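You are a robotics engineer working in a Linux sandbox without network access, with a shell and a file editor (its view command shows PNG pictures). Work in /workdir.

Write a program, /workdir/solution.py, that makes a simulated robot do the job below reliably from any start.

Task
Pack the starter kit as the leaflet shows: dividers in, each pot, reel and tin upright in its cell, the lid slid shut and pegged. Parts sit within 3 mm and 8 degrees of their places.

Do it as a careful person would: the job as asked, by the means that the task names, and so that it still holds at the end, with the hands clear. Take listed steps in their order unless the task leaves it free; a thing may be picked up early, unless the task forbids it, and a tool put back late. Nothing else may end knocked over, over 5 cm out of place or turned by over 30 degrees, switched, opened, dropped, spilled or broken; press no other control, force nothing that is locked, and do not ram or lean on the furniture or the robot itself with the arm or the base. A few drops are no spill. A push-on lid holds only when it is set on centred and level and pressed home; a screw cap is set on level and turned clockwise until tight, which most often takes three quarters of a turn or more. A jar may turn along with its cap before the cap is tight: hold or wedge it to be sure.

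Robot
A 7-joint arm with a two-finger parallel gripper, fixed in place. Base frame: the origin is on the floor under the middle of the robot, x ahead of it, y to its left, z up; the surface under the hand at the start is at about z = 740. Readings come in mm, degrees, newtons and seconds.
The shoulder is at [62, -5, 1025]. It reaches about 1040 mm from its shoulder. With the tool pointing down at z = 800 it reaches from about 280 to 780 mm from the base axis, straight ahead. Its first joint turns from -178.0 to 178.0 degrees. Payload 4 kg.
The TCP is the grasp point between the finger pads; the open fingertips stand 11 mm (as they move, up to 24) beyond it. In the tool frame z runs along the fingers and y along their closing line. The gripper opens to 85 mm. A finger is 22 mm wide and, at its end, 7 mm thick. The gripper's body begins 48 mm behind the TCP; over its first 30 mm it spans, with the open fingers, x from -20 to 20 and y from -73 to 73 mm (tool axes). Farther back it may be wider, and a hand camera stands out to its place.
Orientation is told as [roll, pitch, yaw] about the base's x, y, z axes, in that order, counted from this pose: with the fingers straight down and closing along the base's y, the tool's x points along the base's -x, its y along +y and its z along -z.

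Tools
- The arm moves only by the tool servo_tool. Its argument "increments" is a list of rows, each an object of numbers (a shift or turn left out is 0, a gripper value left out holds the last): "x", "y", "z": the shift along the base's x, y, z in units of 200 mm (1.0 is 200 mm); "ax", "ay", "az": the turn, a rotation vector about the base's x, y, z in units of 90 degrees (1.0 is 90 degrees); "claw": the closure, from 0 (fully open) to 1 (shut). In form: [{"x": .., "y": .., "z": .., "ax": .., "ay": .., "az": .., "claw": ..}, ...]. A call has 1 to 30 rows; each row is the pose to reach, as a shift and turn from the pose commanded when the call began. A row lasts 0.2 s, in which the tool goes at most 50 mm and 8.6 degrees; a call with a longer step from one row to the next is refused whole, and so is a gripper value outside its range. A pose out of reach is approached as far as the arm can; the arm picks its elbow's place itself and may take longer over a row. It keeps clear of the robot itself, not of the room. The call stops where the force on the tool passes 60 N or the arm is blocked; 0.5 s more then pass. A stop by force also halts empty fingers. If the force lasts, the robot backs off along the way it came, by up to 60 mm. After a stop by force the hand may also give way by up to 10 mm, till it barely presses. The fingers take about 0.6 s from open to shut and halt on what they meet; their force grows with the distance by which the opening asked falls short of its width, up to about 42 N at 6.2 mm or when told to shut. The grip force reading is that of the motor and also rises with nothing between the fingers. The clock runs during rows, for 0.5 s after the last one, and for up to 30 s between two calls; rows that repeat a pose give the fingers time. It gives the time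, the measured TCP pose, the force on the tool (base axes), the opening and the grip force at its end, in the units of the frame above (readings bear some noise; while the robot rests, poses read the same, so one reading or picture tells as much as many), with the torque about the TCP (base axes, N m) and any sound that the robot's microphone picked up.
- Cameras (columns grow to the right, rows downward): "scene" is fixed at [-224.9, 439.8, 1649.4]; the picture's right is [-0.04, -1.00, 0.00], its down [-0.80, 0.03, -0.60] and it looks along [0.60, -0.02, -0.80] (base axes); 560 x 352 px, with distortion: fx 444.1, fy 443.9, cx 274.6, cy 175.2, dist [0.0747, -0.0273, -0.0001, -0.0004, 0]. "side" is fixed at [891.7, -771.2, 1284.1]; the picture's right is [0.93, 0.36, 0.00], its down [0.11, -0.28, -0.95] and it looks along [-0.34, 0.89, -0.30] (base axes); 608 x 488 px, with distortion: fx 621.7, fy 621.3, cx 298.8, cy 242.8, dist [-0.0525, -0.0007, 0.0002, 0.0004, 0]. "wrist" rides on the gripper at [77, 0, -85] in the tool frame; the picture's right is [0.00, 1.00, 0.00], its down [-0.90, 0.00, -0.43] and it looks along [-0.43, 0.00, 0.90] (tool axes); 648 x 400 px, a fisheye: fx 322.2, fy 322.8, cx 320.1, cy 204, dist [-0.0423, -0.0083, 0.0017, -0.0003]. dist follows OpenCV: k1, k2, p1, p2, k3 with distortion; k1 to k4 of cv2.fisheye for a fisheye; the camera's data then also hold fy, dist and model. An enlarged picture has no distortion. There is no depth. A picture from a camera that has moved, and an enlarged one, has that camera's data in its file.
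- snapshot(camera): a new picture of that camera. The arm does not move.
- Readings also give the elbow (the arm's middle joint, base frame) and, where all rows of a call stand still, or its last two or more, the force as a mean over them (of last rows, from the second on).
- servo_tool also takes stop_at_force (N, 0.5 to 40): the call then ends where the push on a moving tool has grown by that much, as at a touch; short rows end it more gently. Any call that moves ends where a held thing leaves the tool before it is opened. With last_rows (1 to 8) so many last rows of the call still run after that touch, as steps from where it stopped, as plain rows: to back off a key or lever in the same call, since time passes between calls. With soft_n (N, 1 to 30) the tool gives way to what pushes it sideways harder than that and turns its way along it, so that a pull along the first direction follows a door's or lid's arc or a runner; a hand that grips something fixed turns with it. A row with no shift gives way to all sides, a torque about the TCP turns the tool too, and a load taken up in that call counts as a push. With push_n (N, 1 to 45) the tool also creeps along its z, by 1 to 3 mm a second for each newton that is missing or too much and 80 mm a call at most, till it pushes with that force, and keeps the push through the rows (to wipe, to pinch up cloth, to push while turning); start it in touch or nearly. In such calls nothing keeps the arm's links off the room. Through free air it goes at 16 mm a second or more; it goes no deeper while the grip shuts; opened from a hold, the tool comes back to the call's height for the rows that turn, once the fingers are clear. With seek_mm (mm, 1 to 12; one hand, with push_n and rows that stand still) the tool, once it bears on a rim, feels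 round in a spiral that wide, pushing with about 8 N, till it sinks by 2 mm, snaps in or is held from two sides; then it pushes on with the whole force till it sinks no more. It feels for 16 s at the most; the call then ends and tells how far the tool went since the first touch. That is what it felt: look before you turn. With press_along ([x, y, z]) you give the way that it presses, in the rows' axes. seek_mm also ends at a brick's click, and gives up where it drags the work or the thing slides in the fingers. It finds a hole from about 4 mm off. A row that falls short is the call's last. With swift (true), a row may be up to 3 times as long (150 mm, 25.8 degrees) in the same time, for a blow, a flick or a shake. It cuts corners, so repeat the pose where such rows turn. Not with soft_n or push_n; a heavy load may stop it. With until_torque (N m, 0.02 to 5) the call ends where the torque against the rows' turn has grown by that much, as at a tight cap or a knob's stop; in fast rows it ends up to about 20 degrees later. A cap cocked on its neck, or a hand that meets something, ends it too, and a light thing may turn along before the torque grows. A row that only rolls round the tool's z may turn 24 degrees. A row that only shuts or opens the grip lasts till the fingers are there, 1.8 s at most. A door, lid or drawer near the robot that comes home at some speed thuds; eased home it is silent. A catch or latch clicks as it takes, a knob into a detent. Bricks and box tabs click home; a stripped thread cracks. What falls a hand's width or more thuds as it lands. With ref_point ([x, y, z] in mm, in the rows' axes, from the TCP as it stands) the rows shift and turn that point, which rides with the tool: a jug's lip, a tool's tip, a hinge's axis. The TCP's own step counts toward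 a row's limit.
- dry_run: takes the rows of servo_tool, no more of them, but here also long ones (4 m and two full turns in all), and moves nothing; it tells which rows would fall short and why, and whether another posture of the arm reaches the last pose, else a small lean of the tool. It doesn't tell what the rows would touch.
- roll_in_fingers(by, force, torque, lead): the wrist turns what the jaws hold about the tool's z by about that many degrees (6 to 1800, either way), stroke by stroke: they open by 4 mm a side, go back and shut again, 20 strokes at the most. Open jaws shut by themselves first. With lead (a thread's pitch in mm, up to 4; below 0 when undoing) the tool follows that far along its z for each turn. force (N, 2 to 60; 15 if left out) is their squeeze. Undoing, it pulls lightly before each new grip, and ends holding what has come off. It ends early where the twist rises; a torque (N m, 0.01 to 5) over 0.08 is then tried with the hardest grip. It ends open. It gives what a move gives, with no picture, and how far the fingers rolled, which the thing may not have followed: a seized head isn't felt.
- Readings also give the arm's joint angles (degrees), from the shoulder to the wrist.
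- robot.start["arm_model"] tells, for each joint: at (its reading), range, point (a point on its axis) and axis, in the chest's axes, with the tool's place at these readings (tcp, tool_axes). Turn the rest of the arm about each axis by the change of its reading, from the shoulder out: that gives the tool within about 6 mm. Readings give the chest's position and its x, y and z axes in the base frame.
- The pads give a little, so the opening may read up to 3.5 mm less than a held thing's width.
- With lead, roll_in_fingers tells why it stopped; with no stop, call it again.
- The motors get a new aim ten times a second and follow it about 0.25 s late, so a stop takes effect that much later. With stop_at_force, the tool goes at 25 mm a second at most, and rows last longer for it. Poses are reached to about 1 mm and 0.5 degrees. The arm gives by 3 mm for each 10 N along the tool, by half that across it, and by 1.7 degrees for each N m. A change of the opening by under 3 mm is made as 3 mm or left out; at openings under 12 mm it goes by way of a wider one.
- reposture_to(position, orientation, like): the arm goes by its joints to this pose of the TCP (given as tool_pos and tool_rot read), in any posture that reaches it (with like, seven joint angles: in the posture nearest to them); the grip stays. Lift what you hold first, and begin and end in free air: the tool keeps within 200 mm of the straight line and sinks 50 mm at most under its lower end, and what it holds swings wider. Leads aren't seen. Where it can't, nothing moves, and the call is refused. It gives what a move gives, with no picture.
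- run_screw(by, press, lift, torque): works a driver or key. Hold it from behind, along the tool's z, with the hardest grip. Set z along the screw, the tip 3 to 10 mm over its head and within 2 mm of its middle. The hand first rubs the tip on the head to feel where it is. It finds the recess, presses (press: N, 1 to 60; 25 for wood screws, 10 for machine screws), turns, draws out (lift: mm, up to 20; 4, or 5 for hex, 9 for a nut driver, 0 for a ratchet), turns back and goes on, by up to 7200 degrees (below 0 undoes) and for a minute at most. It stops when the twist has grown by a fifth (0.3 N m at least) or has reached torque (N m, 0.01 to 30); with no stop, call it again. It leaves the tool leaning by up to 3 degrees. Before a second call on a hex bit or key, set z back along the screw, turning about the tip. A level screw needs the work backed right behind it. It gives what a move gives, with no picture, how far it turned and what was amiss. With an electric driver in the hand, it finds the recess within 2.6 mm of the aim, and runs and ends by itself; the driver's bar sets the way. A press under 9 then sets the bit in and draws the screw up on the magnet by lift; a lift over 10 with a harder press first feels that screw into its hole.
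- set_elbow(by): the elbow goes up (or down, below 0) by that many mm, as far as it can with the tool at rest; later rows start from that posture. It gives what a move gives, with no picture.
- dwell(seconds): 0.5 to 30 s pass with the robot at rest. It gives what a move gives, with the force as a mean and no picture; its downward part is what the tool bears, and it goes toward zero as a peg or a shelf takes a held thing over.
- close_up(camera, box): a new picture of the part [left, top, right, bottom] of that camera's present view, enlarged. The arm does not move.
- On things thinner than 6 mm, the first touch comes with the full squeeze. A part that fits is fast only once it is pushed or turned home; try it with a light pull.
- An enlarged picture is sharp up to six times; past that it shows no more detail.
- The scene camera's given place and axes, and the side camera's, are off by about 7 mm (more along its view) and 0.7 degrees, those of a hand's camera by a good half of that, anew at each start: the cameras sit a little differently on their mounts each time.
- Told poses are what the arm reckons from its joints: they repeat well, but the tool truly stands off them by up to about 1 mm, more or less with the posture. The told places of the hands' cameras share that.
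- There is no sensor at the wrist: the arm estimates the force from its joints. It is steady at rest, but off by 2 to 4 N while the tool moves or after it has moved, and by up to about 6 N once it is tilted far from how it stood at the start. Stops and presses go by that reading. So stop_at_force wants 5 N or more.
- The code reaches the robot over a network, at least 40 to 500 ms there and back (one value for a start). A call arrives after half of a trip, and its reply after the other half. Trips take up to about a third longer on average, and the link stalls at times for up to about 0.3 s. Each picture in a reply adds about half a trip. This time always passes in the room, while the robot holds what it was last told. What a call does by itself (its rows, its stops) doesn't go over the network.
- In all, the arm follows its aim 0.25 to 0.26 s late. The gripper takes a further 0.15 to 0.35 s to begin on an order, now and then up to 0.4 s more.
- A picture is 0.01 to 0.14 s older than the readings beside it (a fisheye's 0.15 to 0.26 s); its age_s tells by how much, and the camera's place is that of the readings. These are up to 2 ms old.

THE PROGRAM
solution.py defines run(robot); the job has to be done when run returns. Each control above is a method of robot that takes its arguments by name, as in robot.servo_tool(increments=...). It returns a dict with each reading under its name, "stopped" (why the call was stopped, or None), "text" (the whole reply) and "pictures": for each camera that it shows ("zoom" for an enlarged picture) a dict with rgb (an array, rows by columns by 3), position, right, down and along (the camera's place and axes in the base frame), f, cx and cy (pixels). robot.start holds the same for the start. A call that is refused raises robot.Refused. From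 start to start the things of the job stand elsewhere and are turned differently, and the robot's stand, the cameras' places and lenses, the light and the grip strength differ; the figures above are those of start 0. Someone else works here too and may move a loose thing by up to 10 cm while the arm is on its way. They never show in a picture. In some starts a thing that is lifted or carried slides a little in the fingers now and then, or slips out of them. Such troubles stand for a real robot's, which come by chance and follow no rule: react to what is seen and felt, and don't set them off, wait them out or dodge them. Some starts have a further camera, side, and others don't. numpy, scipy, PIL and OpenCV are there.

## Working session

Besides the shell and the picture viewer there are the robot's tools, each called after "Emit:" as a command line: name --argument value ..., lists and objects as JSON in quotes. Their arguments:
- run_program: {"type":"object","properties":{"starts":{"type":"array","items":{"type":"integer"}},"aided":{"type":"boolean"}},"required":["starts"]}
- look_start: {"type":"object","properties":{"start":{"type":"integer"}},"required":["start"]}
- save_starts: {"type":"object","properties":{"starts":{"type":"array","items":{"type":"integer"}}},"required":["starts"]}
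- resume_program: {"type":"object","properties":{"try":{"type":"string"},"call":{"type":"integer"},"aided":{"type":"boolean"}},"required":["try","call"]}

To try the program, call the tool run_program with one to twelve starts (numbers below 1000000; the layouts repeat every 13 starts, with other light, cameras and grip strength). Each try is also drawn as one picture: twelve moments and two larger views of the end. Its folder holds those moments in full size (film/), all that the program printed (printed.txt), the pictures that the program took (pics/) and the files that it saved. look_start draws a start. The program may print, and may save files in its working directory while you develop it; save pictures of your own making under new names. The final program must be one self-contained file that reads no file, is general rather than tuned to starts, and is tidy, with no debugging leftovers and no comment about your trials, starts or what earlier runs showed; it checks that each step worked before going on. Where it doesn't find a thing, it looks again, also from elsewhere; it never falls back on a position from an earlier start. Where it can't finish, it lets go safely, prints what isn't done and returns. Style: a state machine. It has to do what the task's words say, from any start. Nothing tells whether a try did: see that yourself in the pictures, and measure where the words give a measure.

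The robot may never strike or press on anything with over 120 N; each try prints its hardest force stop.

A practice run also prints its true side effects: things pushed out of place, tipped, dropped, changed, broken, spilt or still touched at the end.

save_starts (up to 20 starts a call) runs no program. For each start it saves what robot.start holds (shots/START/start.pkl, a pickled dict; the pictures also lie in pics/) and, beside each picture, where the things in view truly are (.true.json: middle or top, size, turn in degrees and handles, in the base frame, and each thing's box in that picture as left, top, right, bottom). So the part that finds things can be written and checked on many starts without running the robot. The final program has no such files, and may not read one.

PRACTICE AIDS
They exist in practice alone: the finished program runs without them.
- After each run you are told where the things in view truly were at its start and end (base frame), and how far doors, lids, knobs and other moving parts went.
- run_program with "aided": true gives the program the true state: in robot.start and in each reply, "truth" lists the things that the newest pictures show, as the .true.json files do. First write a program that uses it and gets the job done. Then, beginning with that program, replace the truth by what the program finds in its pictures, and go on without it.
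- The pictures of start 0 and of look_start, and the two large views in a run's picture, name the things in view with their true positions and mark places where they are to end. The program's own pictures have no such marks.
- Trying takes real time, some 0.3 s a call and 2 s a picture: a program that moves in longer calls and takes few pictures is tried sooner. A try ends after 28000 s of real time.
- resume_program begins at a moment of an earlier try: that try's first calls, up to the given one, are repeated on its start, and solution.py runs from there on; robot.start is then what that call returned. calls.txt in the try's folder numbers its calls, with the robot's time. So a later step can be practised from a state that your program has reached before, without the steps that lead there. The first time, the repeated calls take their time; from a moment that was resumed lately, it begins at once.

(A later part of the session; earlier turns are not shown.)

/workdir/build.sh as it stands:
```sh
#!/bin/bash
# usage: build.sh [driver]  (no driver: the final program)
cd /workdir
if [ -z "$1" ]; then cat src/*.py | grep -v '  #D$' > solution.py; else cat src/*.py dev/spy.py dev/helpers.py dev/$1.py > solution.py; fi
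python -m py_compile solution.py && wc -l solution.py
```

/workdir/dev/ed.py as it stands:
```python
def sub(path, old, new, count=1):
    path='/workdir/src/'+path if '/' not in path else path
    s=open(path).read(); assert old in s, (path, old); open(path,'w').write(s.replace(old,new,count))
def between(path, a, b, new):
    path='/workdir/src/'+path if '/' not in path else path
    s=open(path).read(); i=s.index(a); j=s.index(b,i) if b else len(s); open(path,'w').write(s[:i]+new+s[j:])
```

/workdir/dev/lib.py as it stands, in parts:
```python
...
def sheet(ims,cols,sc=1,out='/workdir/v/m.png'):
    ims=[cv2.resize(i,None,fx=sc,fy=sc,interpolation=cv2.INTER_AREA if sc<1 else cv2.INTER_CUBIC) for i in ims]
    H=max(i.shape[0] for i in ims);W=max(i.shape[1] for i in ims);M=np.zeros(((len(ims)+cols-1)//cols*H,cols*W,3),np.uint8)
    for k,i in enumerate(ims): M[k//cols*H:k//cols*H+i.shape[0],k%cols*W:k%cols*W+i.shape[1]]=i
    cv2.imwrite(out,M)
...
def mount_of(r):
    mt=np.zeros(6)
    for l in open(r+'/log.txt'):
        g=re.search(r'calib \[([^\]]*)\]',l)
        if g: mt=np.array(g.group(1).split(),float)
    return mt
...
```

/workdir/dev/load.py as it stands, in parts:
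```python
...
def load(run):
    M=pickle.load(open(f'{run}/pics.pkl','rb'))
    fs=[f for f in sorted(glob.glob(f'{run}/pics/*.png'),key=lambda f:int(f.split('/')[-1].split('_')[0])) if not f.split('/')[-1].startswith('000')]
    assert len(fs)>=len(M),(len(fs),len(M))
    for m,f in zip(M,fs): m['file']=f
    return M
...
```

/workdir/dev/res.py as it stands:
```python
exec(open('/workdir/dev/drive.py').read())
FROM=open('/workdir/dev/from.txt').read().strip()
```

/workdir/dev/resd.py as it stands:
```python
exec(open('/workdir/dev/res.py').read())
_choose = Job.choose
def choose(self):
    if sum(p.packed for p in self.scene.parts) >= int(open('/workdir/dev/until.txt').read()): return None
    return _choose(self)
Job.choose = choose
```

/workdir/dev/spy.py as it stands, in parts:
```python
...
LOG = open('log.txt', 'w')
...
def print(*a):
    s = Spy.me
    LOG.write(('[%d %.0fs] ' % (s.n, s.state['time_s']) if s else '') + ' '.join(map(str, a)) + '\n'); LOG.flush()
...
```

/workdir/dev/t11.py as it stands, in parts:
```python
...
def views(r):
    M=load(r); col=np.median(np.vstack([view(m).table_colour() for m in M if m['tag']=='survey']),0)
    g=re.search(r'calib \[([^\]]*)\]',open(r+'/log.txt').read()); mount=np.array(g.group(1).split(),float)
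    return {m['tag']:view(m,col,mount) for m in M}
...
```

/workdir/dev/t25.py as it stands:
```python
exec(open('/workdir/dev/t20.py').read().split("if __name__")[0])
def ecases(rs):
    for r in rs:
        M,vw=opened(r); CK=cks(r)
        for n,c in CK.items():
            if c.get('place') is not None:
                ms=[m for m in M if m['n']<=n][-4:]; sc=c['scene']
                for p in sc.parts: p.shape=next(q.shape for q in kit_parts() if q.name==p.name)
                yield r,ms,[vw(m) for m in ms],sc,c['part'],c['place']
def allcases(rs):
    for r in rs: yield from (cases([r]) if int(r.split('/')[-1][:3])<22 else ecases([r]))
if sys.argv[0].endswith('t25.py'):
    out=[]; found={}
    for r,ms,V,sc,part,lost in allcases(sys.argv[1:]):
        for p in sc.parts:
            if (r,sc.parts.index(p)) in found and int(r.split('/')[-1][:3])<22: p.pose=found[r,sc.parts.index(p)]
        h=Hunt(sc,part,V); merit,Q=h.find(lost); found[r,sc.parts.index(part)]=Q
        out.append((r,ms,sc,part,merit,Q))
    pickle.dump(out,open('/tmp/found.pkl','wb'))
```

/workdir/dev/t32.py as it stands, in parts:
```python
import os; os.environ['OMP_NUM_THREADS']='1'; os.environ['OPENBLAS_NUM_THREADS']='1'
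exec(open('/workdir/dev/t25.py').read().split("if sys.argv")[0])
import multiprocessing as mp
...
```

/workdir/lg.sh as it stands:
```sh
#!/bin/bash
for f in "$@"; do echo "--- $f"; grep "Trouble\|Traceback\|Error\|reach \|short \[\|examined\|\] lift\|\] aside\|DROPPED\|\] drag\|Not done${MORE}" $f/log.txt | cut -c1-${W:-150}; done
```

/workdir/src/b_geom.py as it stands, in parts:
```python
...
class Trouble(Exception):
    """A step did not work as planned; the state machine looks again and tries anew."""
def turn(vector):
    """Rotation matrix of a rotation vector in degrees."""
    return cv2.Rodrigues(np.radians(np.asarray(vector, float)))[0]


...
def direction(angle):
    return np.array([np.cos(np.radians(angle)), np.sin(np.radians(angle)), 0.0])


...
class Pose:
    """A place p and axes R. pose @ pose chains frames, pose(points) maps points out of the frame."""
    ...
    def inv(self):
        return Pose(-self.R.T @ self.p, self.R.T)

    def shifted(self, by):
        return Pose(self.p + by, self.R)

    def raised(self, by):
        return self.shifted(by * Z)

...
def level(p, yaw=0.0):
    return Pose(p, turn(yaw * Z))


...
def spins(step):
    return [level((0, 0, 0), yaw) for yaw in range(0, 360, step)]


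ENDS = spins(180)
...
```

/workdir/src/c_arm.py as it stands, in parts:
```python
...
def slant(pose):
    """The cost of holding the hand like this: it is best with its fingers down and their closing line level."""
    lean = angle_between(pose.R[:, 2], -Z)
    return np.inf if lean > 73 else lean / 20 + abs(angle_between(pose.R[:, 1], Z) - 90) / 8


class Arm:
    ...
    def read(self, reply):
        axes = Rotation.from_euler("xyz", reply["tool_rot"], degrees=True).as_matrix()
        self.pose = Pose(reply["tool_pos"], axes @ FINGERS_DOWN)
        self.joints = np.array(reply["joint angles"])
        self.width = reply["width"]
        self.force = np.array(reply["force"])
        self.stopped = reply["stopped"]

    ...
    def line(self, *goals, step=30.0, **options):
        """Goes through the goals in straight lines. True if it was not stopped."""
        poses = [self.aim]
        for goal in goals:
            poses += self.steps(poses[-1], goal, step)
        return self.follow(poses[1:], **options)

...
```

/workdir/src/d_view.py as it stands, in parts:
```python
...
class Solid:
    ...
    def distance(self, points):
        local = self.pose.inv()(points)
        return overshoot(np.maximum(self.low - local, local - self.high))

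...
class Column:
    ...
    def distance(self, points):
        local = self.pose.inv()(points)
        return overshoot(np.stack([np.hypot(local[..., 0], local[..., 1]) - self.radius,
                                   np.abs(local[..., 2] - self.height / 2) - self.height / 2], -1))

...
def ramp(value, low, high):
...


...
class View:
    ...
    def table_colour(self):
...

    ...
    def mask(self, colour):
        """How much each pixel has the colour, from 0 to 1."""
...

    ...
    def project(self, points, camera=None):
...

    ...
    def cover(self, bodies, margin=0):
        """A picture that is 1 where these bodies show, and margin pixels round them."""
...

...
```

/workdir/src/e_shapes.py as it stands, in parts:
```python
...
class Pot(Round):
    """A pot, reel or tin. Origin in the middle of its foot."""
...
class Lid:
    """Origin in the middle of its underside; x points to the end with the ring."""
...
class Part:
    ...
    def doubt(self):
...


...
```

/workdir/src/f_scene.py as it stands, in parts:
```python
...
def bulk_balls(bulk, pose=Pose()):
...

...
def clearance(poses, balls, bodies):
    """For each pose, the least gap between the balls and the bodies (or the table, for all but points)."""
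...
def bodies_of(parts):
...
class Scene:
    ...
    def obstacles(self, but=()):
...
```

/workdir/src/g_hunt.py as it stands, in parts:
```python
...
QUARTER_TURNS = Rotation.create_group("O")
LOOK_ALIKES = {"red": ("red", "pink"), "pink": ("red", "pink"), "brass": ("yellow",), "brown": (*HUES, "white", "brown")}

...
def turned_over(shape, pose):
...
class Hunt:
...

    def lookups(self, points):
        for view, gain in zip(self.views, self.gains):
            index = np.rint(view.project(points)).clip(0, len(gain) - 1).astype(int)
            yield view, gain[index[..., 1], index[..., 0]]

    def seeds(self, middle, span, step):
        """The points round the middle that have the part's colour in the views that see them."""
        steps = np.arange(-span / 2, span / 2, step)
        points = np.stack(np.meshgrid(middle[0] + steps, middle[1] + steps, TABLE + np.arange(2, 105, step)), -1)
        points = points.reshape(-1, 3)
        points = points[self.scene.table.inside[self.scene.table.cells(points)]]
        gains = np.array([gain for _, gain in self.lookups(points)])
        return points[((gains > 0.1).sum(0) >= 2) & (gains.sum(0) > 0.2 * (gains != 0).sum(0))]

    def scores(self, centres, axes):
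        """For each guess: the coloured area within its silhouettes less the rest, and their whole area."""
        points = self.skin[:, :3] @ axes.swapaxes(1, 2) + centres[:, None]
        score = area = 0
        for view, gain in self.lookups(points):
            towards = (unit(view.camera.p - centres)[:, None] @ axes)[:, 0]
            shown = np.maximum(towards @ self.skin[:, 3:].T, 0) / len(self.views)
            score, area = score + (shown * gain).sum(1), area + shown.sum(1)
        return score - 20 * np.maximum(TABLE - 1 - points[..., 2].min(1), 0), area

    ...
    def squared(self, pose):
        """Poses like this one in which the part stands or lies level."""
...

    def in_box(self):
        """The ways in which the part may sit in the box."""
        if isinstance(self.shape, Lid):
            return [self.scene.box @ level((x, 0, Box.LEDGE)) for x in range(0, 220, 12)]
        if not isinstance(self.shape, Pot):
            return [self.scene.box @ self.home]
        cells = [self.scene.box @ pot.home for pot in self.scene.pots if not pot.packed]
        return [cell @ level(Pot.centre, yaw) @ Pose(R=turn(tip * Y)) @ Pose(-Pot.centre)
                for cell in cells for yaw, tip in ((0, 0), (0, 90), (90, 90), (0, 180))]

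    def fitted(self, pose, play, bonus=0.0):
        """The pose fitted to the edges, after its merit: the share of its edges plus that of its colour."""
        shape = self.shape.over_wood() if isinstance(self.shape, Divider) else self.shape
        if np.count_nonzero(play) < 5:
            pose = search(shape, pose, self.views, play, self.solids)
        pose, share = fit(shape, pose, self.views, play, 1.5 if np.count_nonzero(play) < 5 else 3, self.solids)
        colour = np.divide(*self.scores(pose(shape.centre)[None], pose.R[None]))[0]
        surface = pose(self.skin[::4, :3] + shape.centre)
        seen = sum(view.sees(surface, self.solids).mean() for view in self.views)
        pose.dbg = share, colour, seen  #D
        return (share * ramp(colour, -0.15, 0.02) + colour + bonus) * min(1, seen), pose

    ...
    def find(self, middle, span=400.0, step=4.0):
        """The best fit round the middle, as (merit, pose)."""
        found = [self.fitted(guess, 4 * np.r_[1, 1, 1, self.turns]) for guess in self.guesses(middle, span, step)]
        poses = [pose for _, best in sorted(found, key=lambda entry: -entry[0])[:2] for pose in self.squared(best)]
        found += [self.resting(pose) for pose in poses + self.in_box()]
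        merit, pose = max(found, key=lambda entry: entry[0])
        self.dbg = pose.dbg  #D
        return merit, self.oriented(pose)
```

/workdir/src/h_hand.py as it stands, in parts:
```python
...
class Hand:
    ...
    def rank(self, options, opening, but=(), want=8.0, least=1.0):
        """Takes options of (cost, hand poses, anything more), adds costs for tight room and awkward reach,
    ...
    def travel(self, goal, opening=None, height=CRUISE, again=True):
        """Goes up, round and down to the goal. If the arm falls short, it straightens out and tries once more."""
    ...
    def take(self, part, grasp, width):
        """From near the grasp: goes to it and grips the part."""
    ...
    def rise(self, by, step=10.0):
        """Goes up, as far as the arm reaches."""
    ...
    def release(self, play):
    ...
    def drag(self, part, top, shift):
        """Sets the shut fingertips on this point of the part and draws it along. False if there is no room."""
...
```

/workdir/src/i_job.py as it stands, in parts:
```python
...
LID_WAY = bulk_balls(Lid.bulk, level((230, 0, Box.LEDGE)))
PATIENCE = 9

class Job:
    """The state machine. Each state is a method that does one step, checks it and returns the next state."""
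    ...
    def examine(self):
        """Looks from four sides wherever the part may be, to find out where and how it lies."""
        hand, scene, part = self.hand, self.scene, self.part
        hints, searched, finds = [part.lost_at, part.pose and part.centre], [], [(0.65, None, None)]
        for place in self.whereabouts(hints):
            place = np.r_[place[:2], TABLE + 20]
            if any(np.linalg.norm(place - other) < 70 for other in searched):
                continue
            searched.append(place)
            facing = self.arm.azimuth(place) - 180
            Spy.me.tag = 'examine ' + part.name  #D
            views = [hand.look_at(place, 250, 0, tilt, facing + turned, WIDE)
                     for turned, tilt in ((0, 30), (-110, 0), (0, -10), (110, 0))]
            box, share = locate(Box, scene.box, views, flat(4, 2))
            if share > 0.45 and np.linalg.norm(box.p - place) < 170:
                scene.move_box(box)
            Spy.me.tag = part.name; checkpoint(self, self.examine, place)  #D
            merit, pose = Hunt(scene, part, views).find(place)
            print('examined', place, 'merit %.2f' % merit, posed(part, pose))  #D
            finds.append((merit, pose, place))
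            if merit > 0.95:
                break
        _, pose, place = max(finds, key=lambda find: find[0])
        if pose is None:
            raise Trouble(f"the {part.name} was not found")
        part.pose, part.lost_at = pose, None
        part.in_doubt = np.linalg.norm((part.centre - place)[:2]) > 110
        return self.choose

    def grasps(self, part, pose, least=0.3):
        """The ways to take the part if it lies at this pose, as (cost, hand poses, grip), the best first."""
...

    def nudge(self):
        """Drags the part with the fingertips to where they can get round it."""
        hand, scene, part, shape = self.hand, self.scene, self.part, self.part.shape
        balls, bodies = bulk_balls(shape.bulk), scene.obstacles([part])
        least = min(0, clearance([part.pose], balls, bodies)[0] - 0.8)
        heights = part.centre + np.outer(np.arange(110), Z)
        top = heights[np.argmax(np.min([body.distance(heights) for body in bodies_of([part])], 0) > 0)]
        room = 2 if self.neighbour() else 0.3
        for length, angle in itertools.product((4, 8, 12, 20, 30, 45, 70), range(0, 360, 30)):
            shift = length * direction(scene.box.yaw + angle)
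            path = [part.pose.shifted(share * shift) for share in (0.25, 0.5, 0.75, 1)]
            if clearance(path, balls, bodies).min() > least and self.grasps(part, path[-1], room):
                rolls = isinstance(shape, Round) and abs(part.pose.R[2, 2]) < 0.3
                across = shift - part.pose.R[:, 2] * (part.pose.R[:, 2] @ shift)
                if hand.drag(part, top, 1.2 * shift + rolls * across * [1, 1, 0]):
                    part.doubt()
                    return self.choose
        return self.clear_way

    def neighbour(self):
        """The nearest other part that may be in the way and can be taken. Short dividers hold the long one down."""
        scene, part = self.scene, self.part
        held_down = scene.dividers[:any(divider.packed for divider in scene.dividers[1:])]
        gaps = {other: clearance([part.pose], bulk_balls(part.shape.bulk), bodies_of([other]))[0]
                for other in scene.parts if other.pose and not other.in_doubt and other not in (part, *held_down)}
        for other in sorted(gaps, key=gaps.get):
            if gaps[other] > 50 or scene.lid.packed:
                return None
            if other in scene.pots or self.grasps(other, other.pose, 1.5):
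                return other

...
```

```bash
cd /workdir && time python dev/t32.py '031*' '032_start30[2456]' 034_start307:0,1,2,3,4 034_start309:0,1,2 2>&1 | cut -c1-130
```

```text
031_start301:0 short  m 1.62     tilt  90 true  90 [-1. -1.  0.] 3s sh 0.95 col 0.54 seen 4.0
031_start302:0 short  m 0.68 box tilt   6 true   0 [ -9.   9. -45.] 4s sh 0.48 col 0.20 seen 3.3
031_start302:1 short  m 1.19 box tilt   0 true   0 [-0. -0. -0.] 4s sh 0.94 col 0.19 seen 3.4
031_start302:2 short  m 0.84     tilt   0 true   0 [-18.  11. -63.] 5s sh 0.51 col 0.21 seen 3.0
031_start302:3 short  m 0.56     tilt  43 true  52 [-138.  -71.  -58.] 6s sh 0.52 col 0.04 seen 3.2
031_start302:4 short  m 1.01 box tilt  53 true  52 [-0. -0. -0.] 6s sh 0.88 col 0.13 seen 3.6
031_start302:5 short  m 0.67     tilt   0 true   0 [-107.   26.   -5.] 6s sh 0.52 col 0.03 seen 3.3
031_start302:6 short  m 0.71     tilt   0 true  52 [-107.  -89.  -54.] 6s sh 0.53 col 0.05 seen 3.2
031_start302:7 short  m 0.52 box tilt 127 true  52 [ 50.  15. -22.] 6s sh 0.42 col 0.10 seen 3.9
031_start302:8 short  m 0.63     tilt   0 true  52 [-107.  -90.  -54.] 6s sh 0.45 col 0.05 seen 3.2
031_start303:0 short  m 1.33     tilt  91 true  90 [-1.  0. -1.] 4s sh 0.85 col 0.48 seen 4.0
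031_start304:0 long d m 1.54     tilt  90 true  90 [ 0. -0.  0.] 7s sh 0.85 col 0.57 seen 4.0
031_start304:1 short  m 1.21     tilt   0 true   0 [ 0. -0. -0.] 3s sh 0.94 col 0.27 seen 3.8
031_start304:2 short  m 0.27 box tilt   0 true   0 [ 73. -74.   0.] 3s sh 0.48 col -0.06 seen 0.9
031_start304:3 short  m 0.43 box tilt  89 true   0 [ 85. -42.  40.] 6s sh 0.39 col 0.03 seen 3.7
031_start304:4 short  m 0.74 box tilt  90 true   0 [ 65. -65. -12.] 6s sh 0.59 col 0.02 seen 3.4
031_start304:5 short  m 0.49 box tilt  82 true   0 [ 91. -35.  27.] 7s sh 0.46 col 0.03 seen 3.0
031_start304:6 short  m 0.44 box tilt  40 true   0 [22. 39. 16.] 6s sh 0.38 col 0.06 seen 3.0
031_start304:7 short  m 0.60 box tilt   0 true   0 [ 4. -4. 23.] 6s sh 0.49 col 0.04 seen 3.5
031_start304:8 short  m 0.51 box tilt  90 true   0 [ 65. -64. -12.] 4s sh 0.55 col -0.02 seen 2.9
031_start304:9 short  m 0.43 box tilt  82 true   0 [ 91. -35.  28.] 5s sh 0.43 col 0.02 seen 3.0
031_start305:0 short  m 1.28     tilt 107 true 112 [ 1. -0.  0.] 5s sh 0.76 col 0.51 seen 4.0
031_start305:1 short  m 1.24     tilt 112 true 112 [-0. -1. -3.] 4s sh 0.71 col 0.53 seen 4.0
031_start305:2 short  m 1.36     tilt 113 true 112 [-0. -1. -1.] 4s sh 0.83 col 0.53 seen 4.0
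031_start305:3 short  m 1.29     tilt 114 true 113 [ 0. -1. -2.] 5s sh 0.78 col 0.52 seen 4.0
031_start305:4 short  m 1.30     tilt 106 true 112 [ 0. -0. -0.] 3s sh 0.77 col 0.52 seen 4.0
031_start306:0 short  m 1.65     tilt  90 true  90 [ 1. -0.  0.] 5s sh 0.98 col 0.55 seen 4.0
031_start306:1 short  m 1.57     tilt  90 true  90 [ 1. -1.  0.] 4s sh 0.90 col 0.55 seen 4.0
031_start306:2 short  m 1.65     tilt  90 true  90 [ 1. -0.  0.] 4s sh 0.98 col 0.55 seen 4.0
031_start306:3 short  m 1.63     tilt  90 true  90 [ 1. -0.  0.] 5s sh 0.96 col 0.55 seen 4.0
031_start306:4 short  m 1.59     tilt  90 true  90 [ 0. -1.  0.] 4s sh 0.92 col 0.55 seen 4.0
031_start306:5 short  m 1.64     tilt  90 true  90 [ 0. -0.  0.] 5s sh 0.97 col 0.55 seen 4.0
031_start306:6 short  m 1.58     tilt  90 true  90 [ 1. -1.  0.] 5s sh 0.91 col 0.55 seen 4.0
031_start306:7 short  m 1.63     tilt  90 true  90 [ 0. -0.  0.] 5s sh 0.96 col 0.55 seen 4.0
031_start306:8 short  m 1.54     tilt  90 true  90 [ 1. -1.  0.] 6s sh 0.88 col 0.55 seen 4.0
032_start302:0 short  m 1.20     tilt 132 true  48 [-0. -0.  0.] 5s sh 0.93 col 0.28 seen 4.0
032_start304:0 long d m 1.18     tilt   0 true   0 [ 1.  0. -0.] 3s sh 0.89 col 0.29 seen 4.0
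032_start304:1 short  m 1.64     tilt  90 true  90 [0. 0. 0.] 2s sh 0.99 col 0.53 seen 3.8
032_start304:2 short  m 1.60     tilt  90 true  90 [0. 1. 0.] 3s sh 0.97 col 0.52 seen 3.9
032_start304:3 short  m 1.65     tilt  90 true  90 [1. 1. 0.] 4s sh 0.99 col 0.54 seen 3.9
032_start305:0 short  m 1.22     tilt  90 true 112 [-0. -1.  3.] 5s sh 0.61 col 0.49 seen 4.0
032_start305:1 short  m 1.42     tilt 109 true 109 [-0. -1. -0.] 5s sh 0.88 col 0.54 seen 4.0
032_start305:2 short  m 1.44     tilt  87 true  85 [ 1. -1. -1.] 5s sh 0.89 col 0.55 seen 4.0
032_start306:0 short  m 1.62     tilt  90 true  90 [ 0. -1.  0.] 5s sh 0.96 col 0.54 seen 4.0
032_start306:1 peg    m 1.14     tilt 180 true 180 [ 0. -1.  0.] 10s sh 0.69 col 0.32 seen 4.0
034_start307:0 purple m 1.23 box tilt   0 true   0 [-0.  0.  1.] 9s sh 0.86 col 0.31 seen 4.0
034_start307:1 purple m 1.24     tilt   0 true   0 [-0.  1.  0.] 6s sh 0.80 col 0.33 seen 4.0
034_start307:2 lid    m 0.73     tilt   0 true  20 [ 0. -0.  5.] 12s sh 0.24 col 0.43 seen 4.0
034_start307:3 lid    m 0.61     tilt   0 true  20 [-1.  0.  2.] 11s sh 0.22 col 0.33 seen 3.2
034_start307:4 lid    m 0.69     tilt   0 true  20 [-1.  2. -5.] 11s sh 0.27 col 0.36 seen 4.0
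034_start309:0 yellow m 1.23     tilt   0 true   0 [-1. -1.  0.] 3s sh 0.71 col 0.40 seen 4.0
034_start309:1 red po m 1.14     tilt   0 true   0 [-0. -1.  0.] 4s sh 0.69 col 0.33 seen 4.0
034_start309:2 pink p m 1.33     tilt   0 true   0 [-0. -1.  0.] 3s sh 0.86 col 0.35 seen 3.8
real	2m39.054s
user	5m2.170s
sys	0m4.483s
```

```bash
cd /workdir && cat > /tmp/e.py <<'EOF'
exec(open('/workdir/dev/ed.py').read())
sub('g_hunt.py','ramp(colour, -0.15, 0.02)','ramp(colour, -0.06, 0.1)')
sub('g_hunt.py','''    def in_box(self):''','''    def outlined(self, pose):
        """The clear lid, turned about its knob till its outline lies on the dark lines in the views. Either end."""
        pose, = self.squared(pose)
        turns = Rotation.from_euler("xyz", list(itertools.product(range(-39, 40, 3), range(-39, 40, 3), range(-12, 13, 2))),
                                    degrees=True).as_matrix()
        rim = np.array([(114, 53, 0)] * np.array([(x, y, 0) for x in np.linspace(-1, 1, 13) for y in np.linspace(-1, 1, 7)
                                                  if max(abs(x), abs(y)) == 1])) + 3 * Z - Lid.centre
        points = pose(rim @ turns.swapaxes(1, 2) + Lid.centre)
        lines = [cv2.GaussianBlur(view.mask("line") * (1 - view.cover(view.fingers, 3)), (0, 0), 3) for view in self.views]
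        score = sum(np.sqrt(line.clip(0, 0.3)).sum(1) for _, line in self.lookups(points, lines))
        best = Pose(pose(Lid.centre), pose.R @ turns[score.argmax()]) @ Pose(-Lid.centre)
        return [best @ end for end in ENDS]

    def in_box(self):''')
sub('g_hunt.py','''    def lookups(self, points):
        for view, gain in zip(self.views, self.gains):
            index = np.rint(view.project(points)).clip(0, len(gain) - 1).astype(int)
            yield view, gain[index[..., 1], index[..., 0]]''','''    def lookups(self, points, pictures):
        for view, picture in zip(self.views, pictures):
            index = np.rint(view.project(points)).clip(0, len(picture) - 1).astype(int)
            yield view, picture[index[..., 1], index[..., 0]]''')
sub('g_hunt.py','in self.lookups(points)])','in self.lookups(points, self.gains)])')
sub('g_hunt.py','in self.lookups(points):','in self.lookups(points, self.gains):')
sub('g_hunt.py','''        found = [self.fitted(guess, 4 * np.r_[1, 1, 1, self.turns]) for guess in self.guesses(middle, span, step)]
''','''        guesses = self.guesses(middle, span, step)
        if isinstance(self.shape, Lid):
            guesses = [pose for guess in guesses[::3] for pose in self.outlined(guess)]
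        found = [self.fitted(guess, 4 * np.r_[1, 1, 1, self.turns]) for guess in guesses]
''')
EOF
python /tmp/e.py; python dev/t32.py 034_start307:2,3,4 2>&1 | cut -c1-130; grep -l "dropped lid" runs/*/log.txt; grep -c "examined" runs/030_start201/log.txt
```

```text
034_start307:2 lid    m 1.24     tilt  20 true  20 [-2.  0.  1.] 13s sh 0.75 col 0.48 seen 4.0
034_start307:3 lid    m 1.24     tilt  20 true  20 [-1.  0.  1.] 12s sh 0.85 col 0.38 seen 3.0
034_start307:4 lid    m 1.29     tilt  20 true  20 [-1.  0.  1.] 15s sh 0.81 col 0.49 seen 4.0grep: runs/030_start201/log.txt: No such file or directory
```

```bash
cd /workdir && cat > dev/lay.py <<'EOF'
exec(open('/workdir/dev/resd.py').read())
LAY = [l.strip().split('|') for l in open('/workdir/dev/lay.txt') if l.strip()]
_pick = Job.pick_pot
def pick_pot(self):
    hand, scene, part = self.hand, self.scene, self.part
    mine = [l for l in LAY if l[0] == part.name]
    if not mine: return _pick(self)
    LAY.remove(mine[0]); _, cell, yaw, tip = mine[0]
    base = scene.box @ next(p for p in scene.pots if p.name == cell).home if cell != 'table' else part.pose
    for cost, (hover, grasp), grip in self.grasps(part, part.pose):
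        g = (grasp.inv() @ part.pose).inv()
        ts = [base @ level(Pot.centre + (48 if cell != 'table' else 8) * Z, float(yaw) + e) @ Pose(R=turn(float(tip) * Y)) @ spin @ Pose(-Pot.centre) @ g for e in (0, 180) for spin in spins(15)]
        r = hand.rank([(slant(t), [t]) for t in ts if slant(t) < 4], 52, but=[part])
        if r: break
    hand.travel(hover, opening=grip.opening); hand.take(part, grasp, grip.width); hand.rise(20); hand.travel(r[0][1][0])
    hand.release(14); hand.rise(40); print('DROPPED', part.name, part.centre); part.doubt(); part.pose = None
    return self.recover
Job.pick_pot = pick_pot
EOF
cat >> dev/drive.py <<'EOF'
    import resource; builtins.print('peak MB', resource.getrusage(resource.RUSAGE_SELF).ru_maxrss // 1024)
EOF
: > dev/lay.txt; echo 12 > dev/until.txt; echo 034_start313 > dev/from.txt; ./build.sh lay; grep "^\[22[89] \|^\[230 " runs/034_start313/log.txt | cut -c1-100
```

```text
2573 solution.py
[228 467s] DROPPED clasp tin [535.8 378.3 905. ]
[228 467s] Trouble: the clasp tin slipped out of the fingers.
[228 467s] == recover clasp tin
[229 468s] == survey clasp tin
```

Emit:
resume_program --try "034_start313" --call 228 --aided true

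```text
start 313: the program ran to its end; ended at 940 s after 164 calls; force stops 0; side effects: none; picture: runs/035_start313/film.png
truly, at the start (base frame, mm): kit box middle [596.0, 362.0, 771.0], turned -14.0 degrees; long divider middle [744.0, 141.0, 759.0], turned -51.0 degrees; short divider middle [660.0, 73.0, 759.0], turned -51.0 degrees; short divider middle [688.0, 96.0, 759.0], turned -51.0 degrees; short divider middle [716.0, 118.0, 759.0], turned -51.0 degrees; red bead pot middle [263.0, 672.0, 760.0], turned 154.0 degrees; yellow bead pot middle [368.0, 322.0, 760.0], turned -42.0 degrees; green bead pot middle [469.0, 486.0, 760.0], turned 157.0 degrees; purple bead pot middle [396.0, 589.0, 760.0], turned -107.0 degrees; pink bead pot middle [273.0, 470.0, 760.0], turned -94.0 degrees; white thread reel middle [361.0, 764.0, 760.0], turned 138.0 degrees; blue thread reel middle [325.0, 514.0, 760.0], turned 68.0 degrees; clasp tin middle [409.0, 456.0, 759.0], turned -117.0 degrees; sliding lid middle [917.0, 192.0, 752.0], turned 165.0 degrees; locking peg middle [776.0, 10.0, 756.0], turned 116.0 degrees; peg block middle [516.0, 219.0, 751.0], turned -45.0 degrees
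truly, at the end (base frame, mm): kit box middle [596.0, 363.0, 771.0], turned -54.0 degrees; long divider middle [592.0, 368.0, 762.0], turned -54.0 degrees; short divider middle [593.0, 368.0, 762.0], turned 36.0 degrees; short divider middle [561.0, 412.0, 762.0], turned -144.0 degrees; short divider middle [624.0, 325.0, 762.0], turned 36.0 degrees; red bead pot middle [566.0, 449.0, 768.0], turned 1.0 degrees; yellow bead pot middle [439.0, 535.0, 760.0], turned 78.0 degrees; green bead pot middle [629.0, 364.0, 768.0], turned -157.0 degrees; purple bead pot middle [661.0, 319.0, 768.0], turned -179.0 degrees; pink bead pot middle [273.0, 470.0, 760.0], turned -94.0 degrees; white thread reel middle [361.0, 764.0, 760.0], turned 138.0 degrees; blue thread reel middle [325.0, 514.0, 760.0], turned 68.0 degrees; clasp tin middle [563.0, 374.0, 767.0], turned -54.0 degrees; sliding lid middle [917.0, 192.0, 752.0], turned 165.0 degrees; locking peg middle [776.0, 10.0, 756.0], turned 116.0 degrees; peg block middle [516.0, 219.0, 751.0], turned -45.0 degrees
packed 7 troubles 1
peak MB 417
```

```bash
cd /workdir; MORE='\|clear\|== nudge\|take\|Error\|File' W=150 ./lg.sh runs/035_* | head -40
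```

```text
--- runs/035_start313
[30 531s] examined [538.9 371.7 760. ] merit 0.85 at [560.3 371.1 767. ] tilt 90 box | err [0.3 0.1 0. ] true tilt 90
[30 531s] == nudge clasp tin
[30 531s] == clear_way clasp tin
[30 531s] clear yellow pot True
[35 556s] take yellow pot 37.2 [-0.3  0.4 -0.2]
[35 556s] aside [438.2 534.6 740. ] [0.0, 0.0, 1.0] lean 0
[39 568s] == nudge clasp tin
[39 568s] drag [19.4 14.1  0. ] [560.3 371.1 787. ]
[55 605s] examined [560.3 371.1 760. ] merit 0.92 at [563.  374.4 767. ] tilt 90 box | err [0.  0.4 0. ] true tilt 90
[55 605s] == nudge clasp tin
[55 605s] drag [19.4 14.1  0. ] [563.  374.4 787. ]
[71 650s] examined [563.  374.4 760. ] merit 0.92 at [562.7 372.9 767. ] tilt 90 box | err [ 0.7 -0.1  0. ] true tilt 90
[71 650s] == nudge clasp tin
[71 650s] drag [29.5 20.7  0. ] [562.7 372.9 787. ]
[85 695s] examined [562.7 372.9 760. ] merit 0.88 at [561.8 372.6 767. ] tilt 90 box | err [ 0.8 -0.4  0. ] true tilt 90
[85 695s] == nudge clasp tin
[85 695s] drag [29.3 20.9  0. ] [561.8 372.6 787. ]
[101 744s] examined [561.8 372.6 760. ] merit 0.88 at [562.9 373.1 767. ] tilt 90 box | err [0.9 0.1 0. ] true tilt 90
[101 744s] == nudge clasp tin
[101 744s] drag [19.5 14.   0. ] [562.9 373.1 787. ]
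[117 789s] examined [562.9 373.1 760. ] merit 0.89 at [562.5 372.  767. ] tilt 90 box | err [ 1.5 -0.   0. ] true tilt 90
[117 789s] == nudge clasp tin
[117 789s] drag [11.7  8.3  0. ] [562.5 372.  787. ]
[132 833s] examined [562.5 372.  760. ] merit 1.00 at [563.8 373.3 767. ] tilt 90 box | err [0.8 0.3 0. ] true tilt 90
[132 833s] == nudge clasp tin
[132 833s] drag [19.6 13.9  0. ] [563.8 373.3 787. ]
[147 878s] examined [563.8 373.3 760. ] merit 0.92 at [563.2 372.7 767. ] tilt 90 box | err [1.2 0.7 0. ] true tilt 90
[147 878s] == nudge clasp tin
[147 878s] drag [8.  5.4 0. ] [563.2 372.7 787. ]
[163 926s] examined [563.2 372.7 760. ] merit 0.95 at [564.1 373.6 767. ] tilt 90 box | err [ 1.1 -0.4  0. ] true tilt 90
[164 940s] Not done: yellow pot, clasp tin, blue reel, white reel, pink pot, lid, peg.
```

```bash
cd /workdir && cat > /tmp/e.py <<'EOF'
exec(open('/workdir/dev/ed.py').read())
between('i_job.py','    def nudge(self):','    def neighbour(self):','''    def nudge(self):
        """Drags the part with the fingertips to where they can get round it, unless that has failed twice."""
        hand, scene, part, shape = self.hand, self.scene, self.part, self.part.shape
        crowded = self.neighbour() is not None
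        if crowded and self.visits[self.nudge, part] > 2 * self.visits[self.clear_way, part] + 2:
            return self.clear_way
        balls, bodies = bulk_balls(shape.bulk), scene.obstacles([part])
        if isinstance(shape, Round):
            balls = np.vstack([balls, [*shape.centre, shape.radius - 0.5]])
        least = min(0, clearance([part.pose], balls, bodies)[0] - 0.8)
        heights = part.centre + np.outer(np.arange(110), Z)
        top = heights[np.argmax(np.min([body.distance(heights) for body in bodies_of([part])], 0) > 0)]
        for length, angle in itertools.product((4, 8, 12, 20, 30, 45, 70), range(0, 360, 30)):
            way = direction(scene.box.yaw + angle)
            path = [part.pose.shifted(step * way) for step in np.linspace(1, length, length)]
            if clearance(path, balls, bodies).min() > least and self.grasps(part, path[-1], 2 if crowded else 0.3):
                axis = part.pose.R[:, 2]
                rolling = way - axis * (axis @ way) if isinstance(shape, Round) and abs(axis[2]) < 0.3 else 0 * way
                if hand.drag(part, top, length * (1.2 * way + rolling * [1, 1, 0])):
                    part.doubt()
                    return self.choose
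        return self.clear_way

''')
sub('i_job.py','PATIENCE = 9','PATIENCE = 12')
EOF
python /tmp/e.py; echo 035_start313 > dev/from.txt; ./build.sh lay; grep "^\[39 " runs/035_start313/log.txt | cut -c1-100; sed -n 1,3p runs/035_start313/calls.txt;  tail -n 2 runs/035_start313/calls.txt; grep -n " 568\.\| 567\." runs/035_start313/calls.txt
```

```text
2577 solution.py
[39 568s] == choose yellow pot
[39 568s] == lift clasp tin
[39 568s] == nudge clasp tin
[39 568s] drag [19.4 14.1  0. ] [560.3 371.1 787. ]
1 4.6 s servo_tool
2 7.7 s servo_tool
3 10.3 s servo_tool
391 925.9 s close_up
392 939.6 s servo_tool
267:267 568.2 s servo_tool
```

Emit:
resume_program --try "035_start313" --call 267 --aided true

```text
start 313: the program ran to its end; ended at 1134 s after 217 calls; force stops 0; side effects: none; picture: runs/036_start313/film.png
truly, at the start (base frame, mm): kit box middle [596.0, 362.0, 771.0], turned -14.0 degrees; long divider middle [744.0, 141.0, 759.0], turned -51.0 degrees; short divider middle [660.0, 73.0, 759.0], turned -51.0 degrees; short divider middle [688.0, 96.0, 759.0], turned -51.0 degrees; short divider middle [716.0, 118.0, 759.0], turned -51.0 degrees; red bead pot middle [263.0, 672.0, 760.0], turned 154.0 degrees; yellow bead pot middle [368.0, 322.0, 760.0], turned -42.0 degrees; green bead pot middle [469.0, 486.0, 760.0], turned 157.0 degrees; purple bead pot middle [396.0, 589.0, 760.0], turned -107.0 degrees; pink bead pot middle [273.0, 470.0, 760.0], turned -94.0 degrees; white thread reel middle [361.0, 764.0, 760.0], turned 138.0 degrees; blue thread reel middle [325.0, 514.0, 760.0], turned 68.0 degrees; clasp tin middle [409.0, 456.0, 759.0], turned -117.0 degrees; sliding lid middle [917.0, 192.0, 752.0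], turned 165.0 degrees; locking peg middle [776.0, 10.0, 756.0], turned 116.0 degrees; peg block middle [516.0, 219.0, 751.0], turned -45.0 degrees
truly, at the end (base frame, mm): kit box middle [596.0, 363.0, 771.0], turned -54.0 degrees; long divider middle [592.0, 368.0, 762.0], turned -54.0 degrees; short divider middle [592.0, 368.0, 762.0], turned 36.0 degrees; short divider middle [560.0, 412.0, 762.0], turned -144.0 degrees; short divider middle [624.0, 325.0, 762.0], turned 36.0 degrees; red bead pot middle [566.0, 449.0, 768.0], turned 1.0 degrees; yellow bead pot middle [598.0, 407.0, 768.0], turned 56.0 degrees; green bead pot middle [630.0, 363.0, 768.0], turned 179.0 degrees; purple bead pot middle [661.0, 319.0, 768.0], turned -179.0 degrees; pink bead pot middle [522.0, 417.0, 768.0], turned 152.0 degrees; white thread reel middle [554.0, 373.0, 768.0], turned 120.0 degrees; blue thread reel middle [587.0, 330.0, 768.0], turned 9.0 degrees; clasp tin middle [618.0, 287.0, 767.0], turned -105.0 degrees; sliding lid middle [917.0, 192.0, 752.0], turned 165.0 degrees; locking peg middle [776.0, 10.0, 756.0], turned 116.0 degrees; peg block middle [516.0, 219.0, 751.0], turned -45.0 degrees
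packed 12 troubles 1
peak MB 480
```

```bash
cd /workdir; MORE='\|clear\|take\|result\|likeness\|Error\|File' W=150 ./lg.sh runs/036_* | head -60
```

```text
--- runs/036_start313
[1 569s] == clear_way clasp tin
[1 569s] clear green pot True
[7 582s] take green pot 37.2 [-0.3  0.  -0. ]
[7 582s] aside [594.1 150.3 740. ] [0.0, 0.0, 1.0] lean 0
[11 595s] == clear_way clasp tin
[11 595s] clear short divider True
[11 595s] lift 5.0 lean 0 4 16.0 [17.   0.  33.9] [0.0, 0.0, -1.0]
[15 606s] take short divider 3.9 [-0.   0.5 -0.3]
[16 607s] aside [680.3 210.1 740. ] [0.0, 0.0, 1.0] lean 0
[20 617s] lift 12.6 lean 30 38.0 54.0 [19.9  0.  20. ] [-1.0, 0.0, -0.0]
[24 626s] take clasp tin 37.5 [ 0.4  0.3 -0.2]
[25 628s] aside [357.4 409.2 759. ] [1.0, 0.0, 0.0] lean 0
[35 649s] take short divider 3.9 [-0.3  0.2 -0.2]
[48 677s] result short divider at [ 0.1 -0.3] yaw 0 tilt 0 z [748.0, 776.0]
[54 687s] take green pot 37.5 [-0.1  0.2  0.2]
[62 702s] result green pot at [-0.3  0.4] yaw 53 tilt 0 z [748.0, 788.0] seen [-0.3  0.6] colour 0.92
[67 712s] take yellow pot 37.2 [ 0.1  0.1 -0.4]
[75 727s] result yellow pot at [-0.8  0.7] yaw -69 tilt 0 z [748.0, 788.0] seen [-0.7  0.9] colour 0.92
[77 731s] lift 2.2 lean 40 38.0 54.0 [17.6  0.  29.9] [-0.8, 0.0, -0.6]
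[82 742s] take clasp tin 37.2 [-0.4 -0.6 -0.9]
[83 743s] aside [372.8 396.3 740. ] [0.0, 0.0, 1.0] lean 50
[100 786s] likeness 9.90 2.00
[100 786s] examined [372.8 396.3 760. ] merit 0.86 at [372.1 398.4 759.9] tilt 5  | err [0.1 1.4 0.9] true tilt 0
[105 806s] take clasp tin 38.1 [-0.3 -0.5  0.1]
[106 808s] Trouble: the clasp tin slipped out of the fingers.
[132 866s] likeness 2.00 9.11
[132 866s] examined [373.6 397.6 760. ] merit 0.87 at [383.  418.4 760. ] tilt 0  | err [-0.   1.4  1. ] true tilt 0
[141 902s] examined [778.2  10.  760. ] merit 0.84 at [776.2  10.9 756. ] tilt 180  | err [0.2 0.9 0. ] true tilt 180
[151 954s] examined [615.6 245.7 760. ] merit 0.72 at [654.4 374.6 785.9] tilt 0 box | err [-121.6  364.6   29.9] true tilt 180
[162 1005s] examined [498.1 402.9 760. ] merit 0.76 at [580.1 286.7 793.2] tilt 90 box | err [-195.9  276.7   37.2] true tilt 180
[168 1037s] take clasp tin 37.5 [ 0.1  0.3 -0.5]
[176 1052s] result clasp tin at [-0.2 -0.3] yaw -51 tilt 0 z [748.0, 786.0] seen [-0.3 -0.1] colour 0.91
[181 1062s] take blue reel 37.5 [ 0.1 -0.1 -0.1]
[189 1077s] result blue reel at [0.8 0.2] yaw 63 tilt 0 z [748.0, 788.0] seen [-0.2  0.5] colour 0.92
[194 1089s] take white reel 37.2 [ 0.2  0.3 -0. ]
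[203 1107s] result white reel at [ 0.6 -0.9] yaw -6 tilt 0 z [748.0, 788.0] seen [ 0.6 -0.5] colour 0.89
[208 1117s] take pink pot 37.5 [-0.3 -0.2 -0.1]
[217 1133s] result pink pot at [ 0.2 -0.7] yaw 26 tilt 0 z [748.0, 788.0] seen [-0.6 -0.4] colour 0.84
```

```bash
cd /workdir && cat > dev/t34.py <<'EOF'
exec(open('/workdir/dev/t25.py').read().split("if sys.argv")[0])
def opened2(r, base):
    M=pickle.load(open(f'{r}/pics.pkl','rb')); fs=sorted(glob.glob(f'{r}/pics/*zoom*.png') or glob.glob(f'{r}/pics/*.png'),key=lambda f:int(f.split('/')[-1].split('_')[0]))
    for m,f in zip(M,fs[-len(M):]): m['file']=f
    B=load(base); col=np.median(np.vstack([view(m).table_colour() for m in B[:7]]),0); mt=mount_of(base)
    return M,lambda m:view(m,col,mt)
M,vw=opened2('runs/036_start313','runs/034_start313'); ims=[]
for n in (141,162):
    for m in [m for m in M if m['n']<=n][-4:][:2]:
        v=vw(m); ims+= [v.raw[:,:,::-1].copy(), (v.mask('brass')*255).astype(np.uint8)[...,None].repeat(3,2)]
sheet(ims,4,.55)
EOF
python dev/t34.py; grep "^\[12[0-9] " runs/036_start313/log.txt | grep -i "peg" | cut -c1-200
```

```text
[122 830s] found peg [0.23, 0.17, -0.2, -0.3, -0.31, -0.32] [array([ 252.2, -135. ,  -16. ])]
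```

View /workdir/v/m.png

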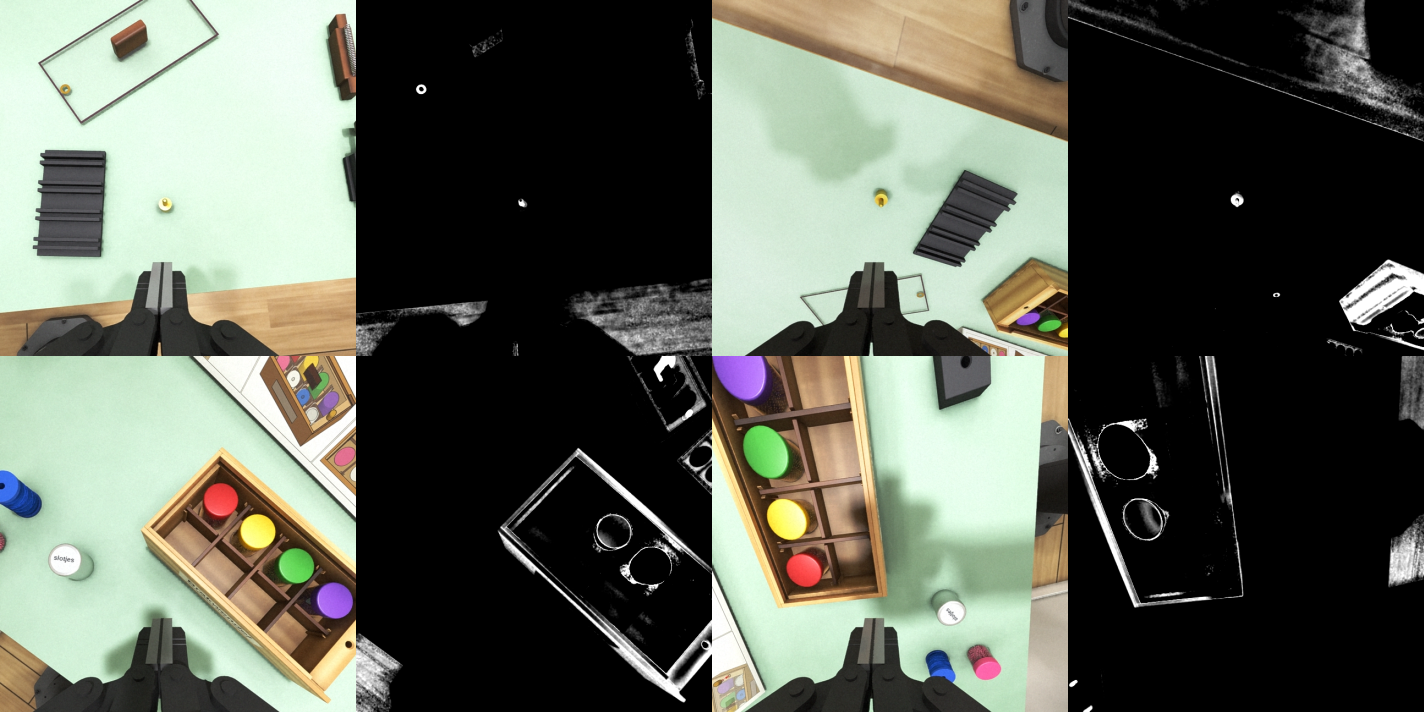

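```bash
cd /workdir && cat > /tmp/e.py <<'EOF'
exec(open('/workdir/dev/ed.py').read())
sub('g_hunt.py','"brass": ("yellow",)','"brass": ("yellow", "green")')
sub('i_job.py','''        hints, searched, finds = [part.lost_at, part.pose and part.centre], [], [(0.65, None, None)]''','''        hints, searched, finds = [part.lost_at, part.pose and part.centre], [], []''')
sub('i_job.py','''            finds.append((merit, pose, place))
            if merit > 0.95:
                break
        _, pose, place = max(finds, key=lambda find: find[0])
        if pose is None:
            raise Trouble(f"the {part.name} was not found")
''','''            if merit > 0.65:
                finds.append((merit - min(0.15, np.linalg.norm(pose.p - searched[0]) / 1500), pose, place))
            if merit > 0.95:
                break
        if not finds:
            raise Trouble(f"the {part.name} was not found")
        _, pose, place = max(finds, key=lambda find: find[0])
''')
sub('/workdir/dev/lay.py','''LAY = [l.strip().split('|') for l in open('/workdir/dev/lay.txt') if l.strip()]''','''GROUPS = [l.strip() for l in open('/workdir/dev/lay.txt') if l.strip()]; LAY = []
for k, g in enumerate(GROUPS):
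    try: os.close(os.open('/tmp/laylock%d' % k, os.O_CREAT | os.O_EXCL)); LAY = [l.strip().split('|') for l in g.split(';')]; break
    except FileExistsError: pass
LOG.write('victims %s\\n' % LAY)''')
sub('/workdir/dev/lay.py',"""if cell != 'table' else part.pose""","""if cell not in ('table', 'flip') else part.pose""")
sub('/workdir/dev/lay.py',"""(48 if cell != 'table' else 8)""","""dict(table=8, flip=1).get(cell, 48)""")
sub('/workdir/dev/lay.py',"""    hand.release(14); hand.rise(40); print""","""    hand.release(14); hand.rise(40)
    if cell == 'flip': part.pose = turned_over(part.shape, part.pose.raised(-2)); print('DROPPED flip', part.name); return self.lift
    print""")
sub('/workdir/dev/lay.py',"""for e in (0, 180) for spin""","""for e in ((0, 180) if cell not in ('table', 'flip') else range(0, 360, 45)) for spin""")
EOF
python /tmp/e.py; cat > dev/lay.txt <<'EOF'
purple pot|purple pot|0|90; yellow pot|flip|0|90
clasp tin|flip|0|90; white reel|white reel|0|90
pink pot|pink pot|90|90
green pot|blue reel|0|90; red pot|red pot|90|90
EOF
rm -f /tmp/laylock*; ./build.sh lay
```

```text
2584 solution.py
```

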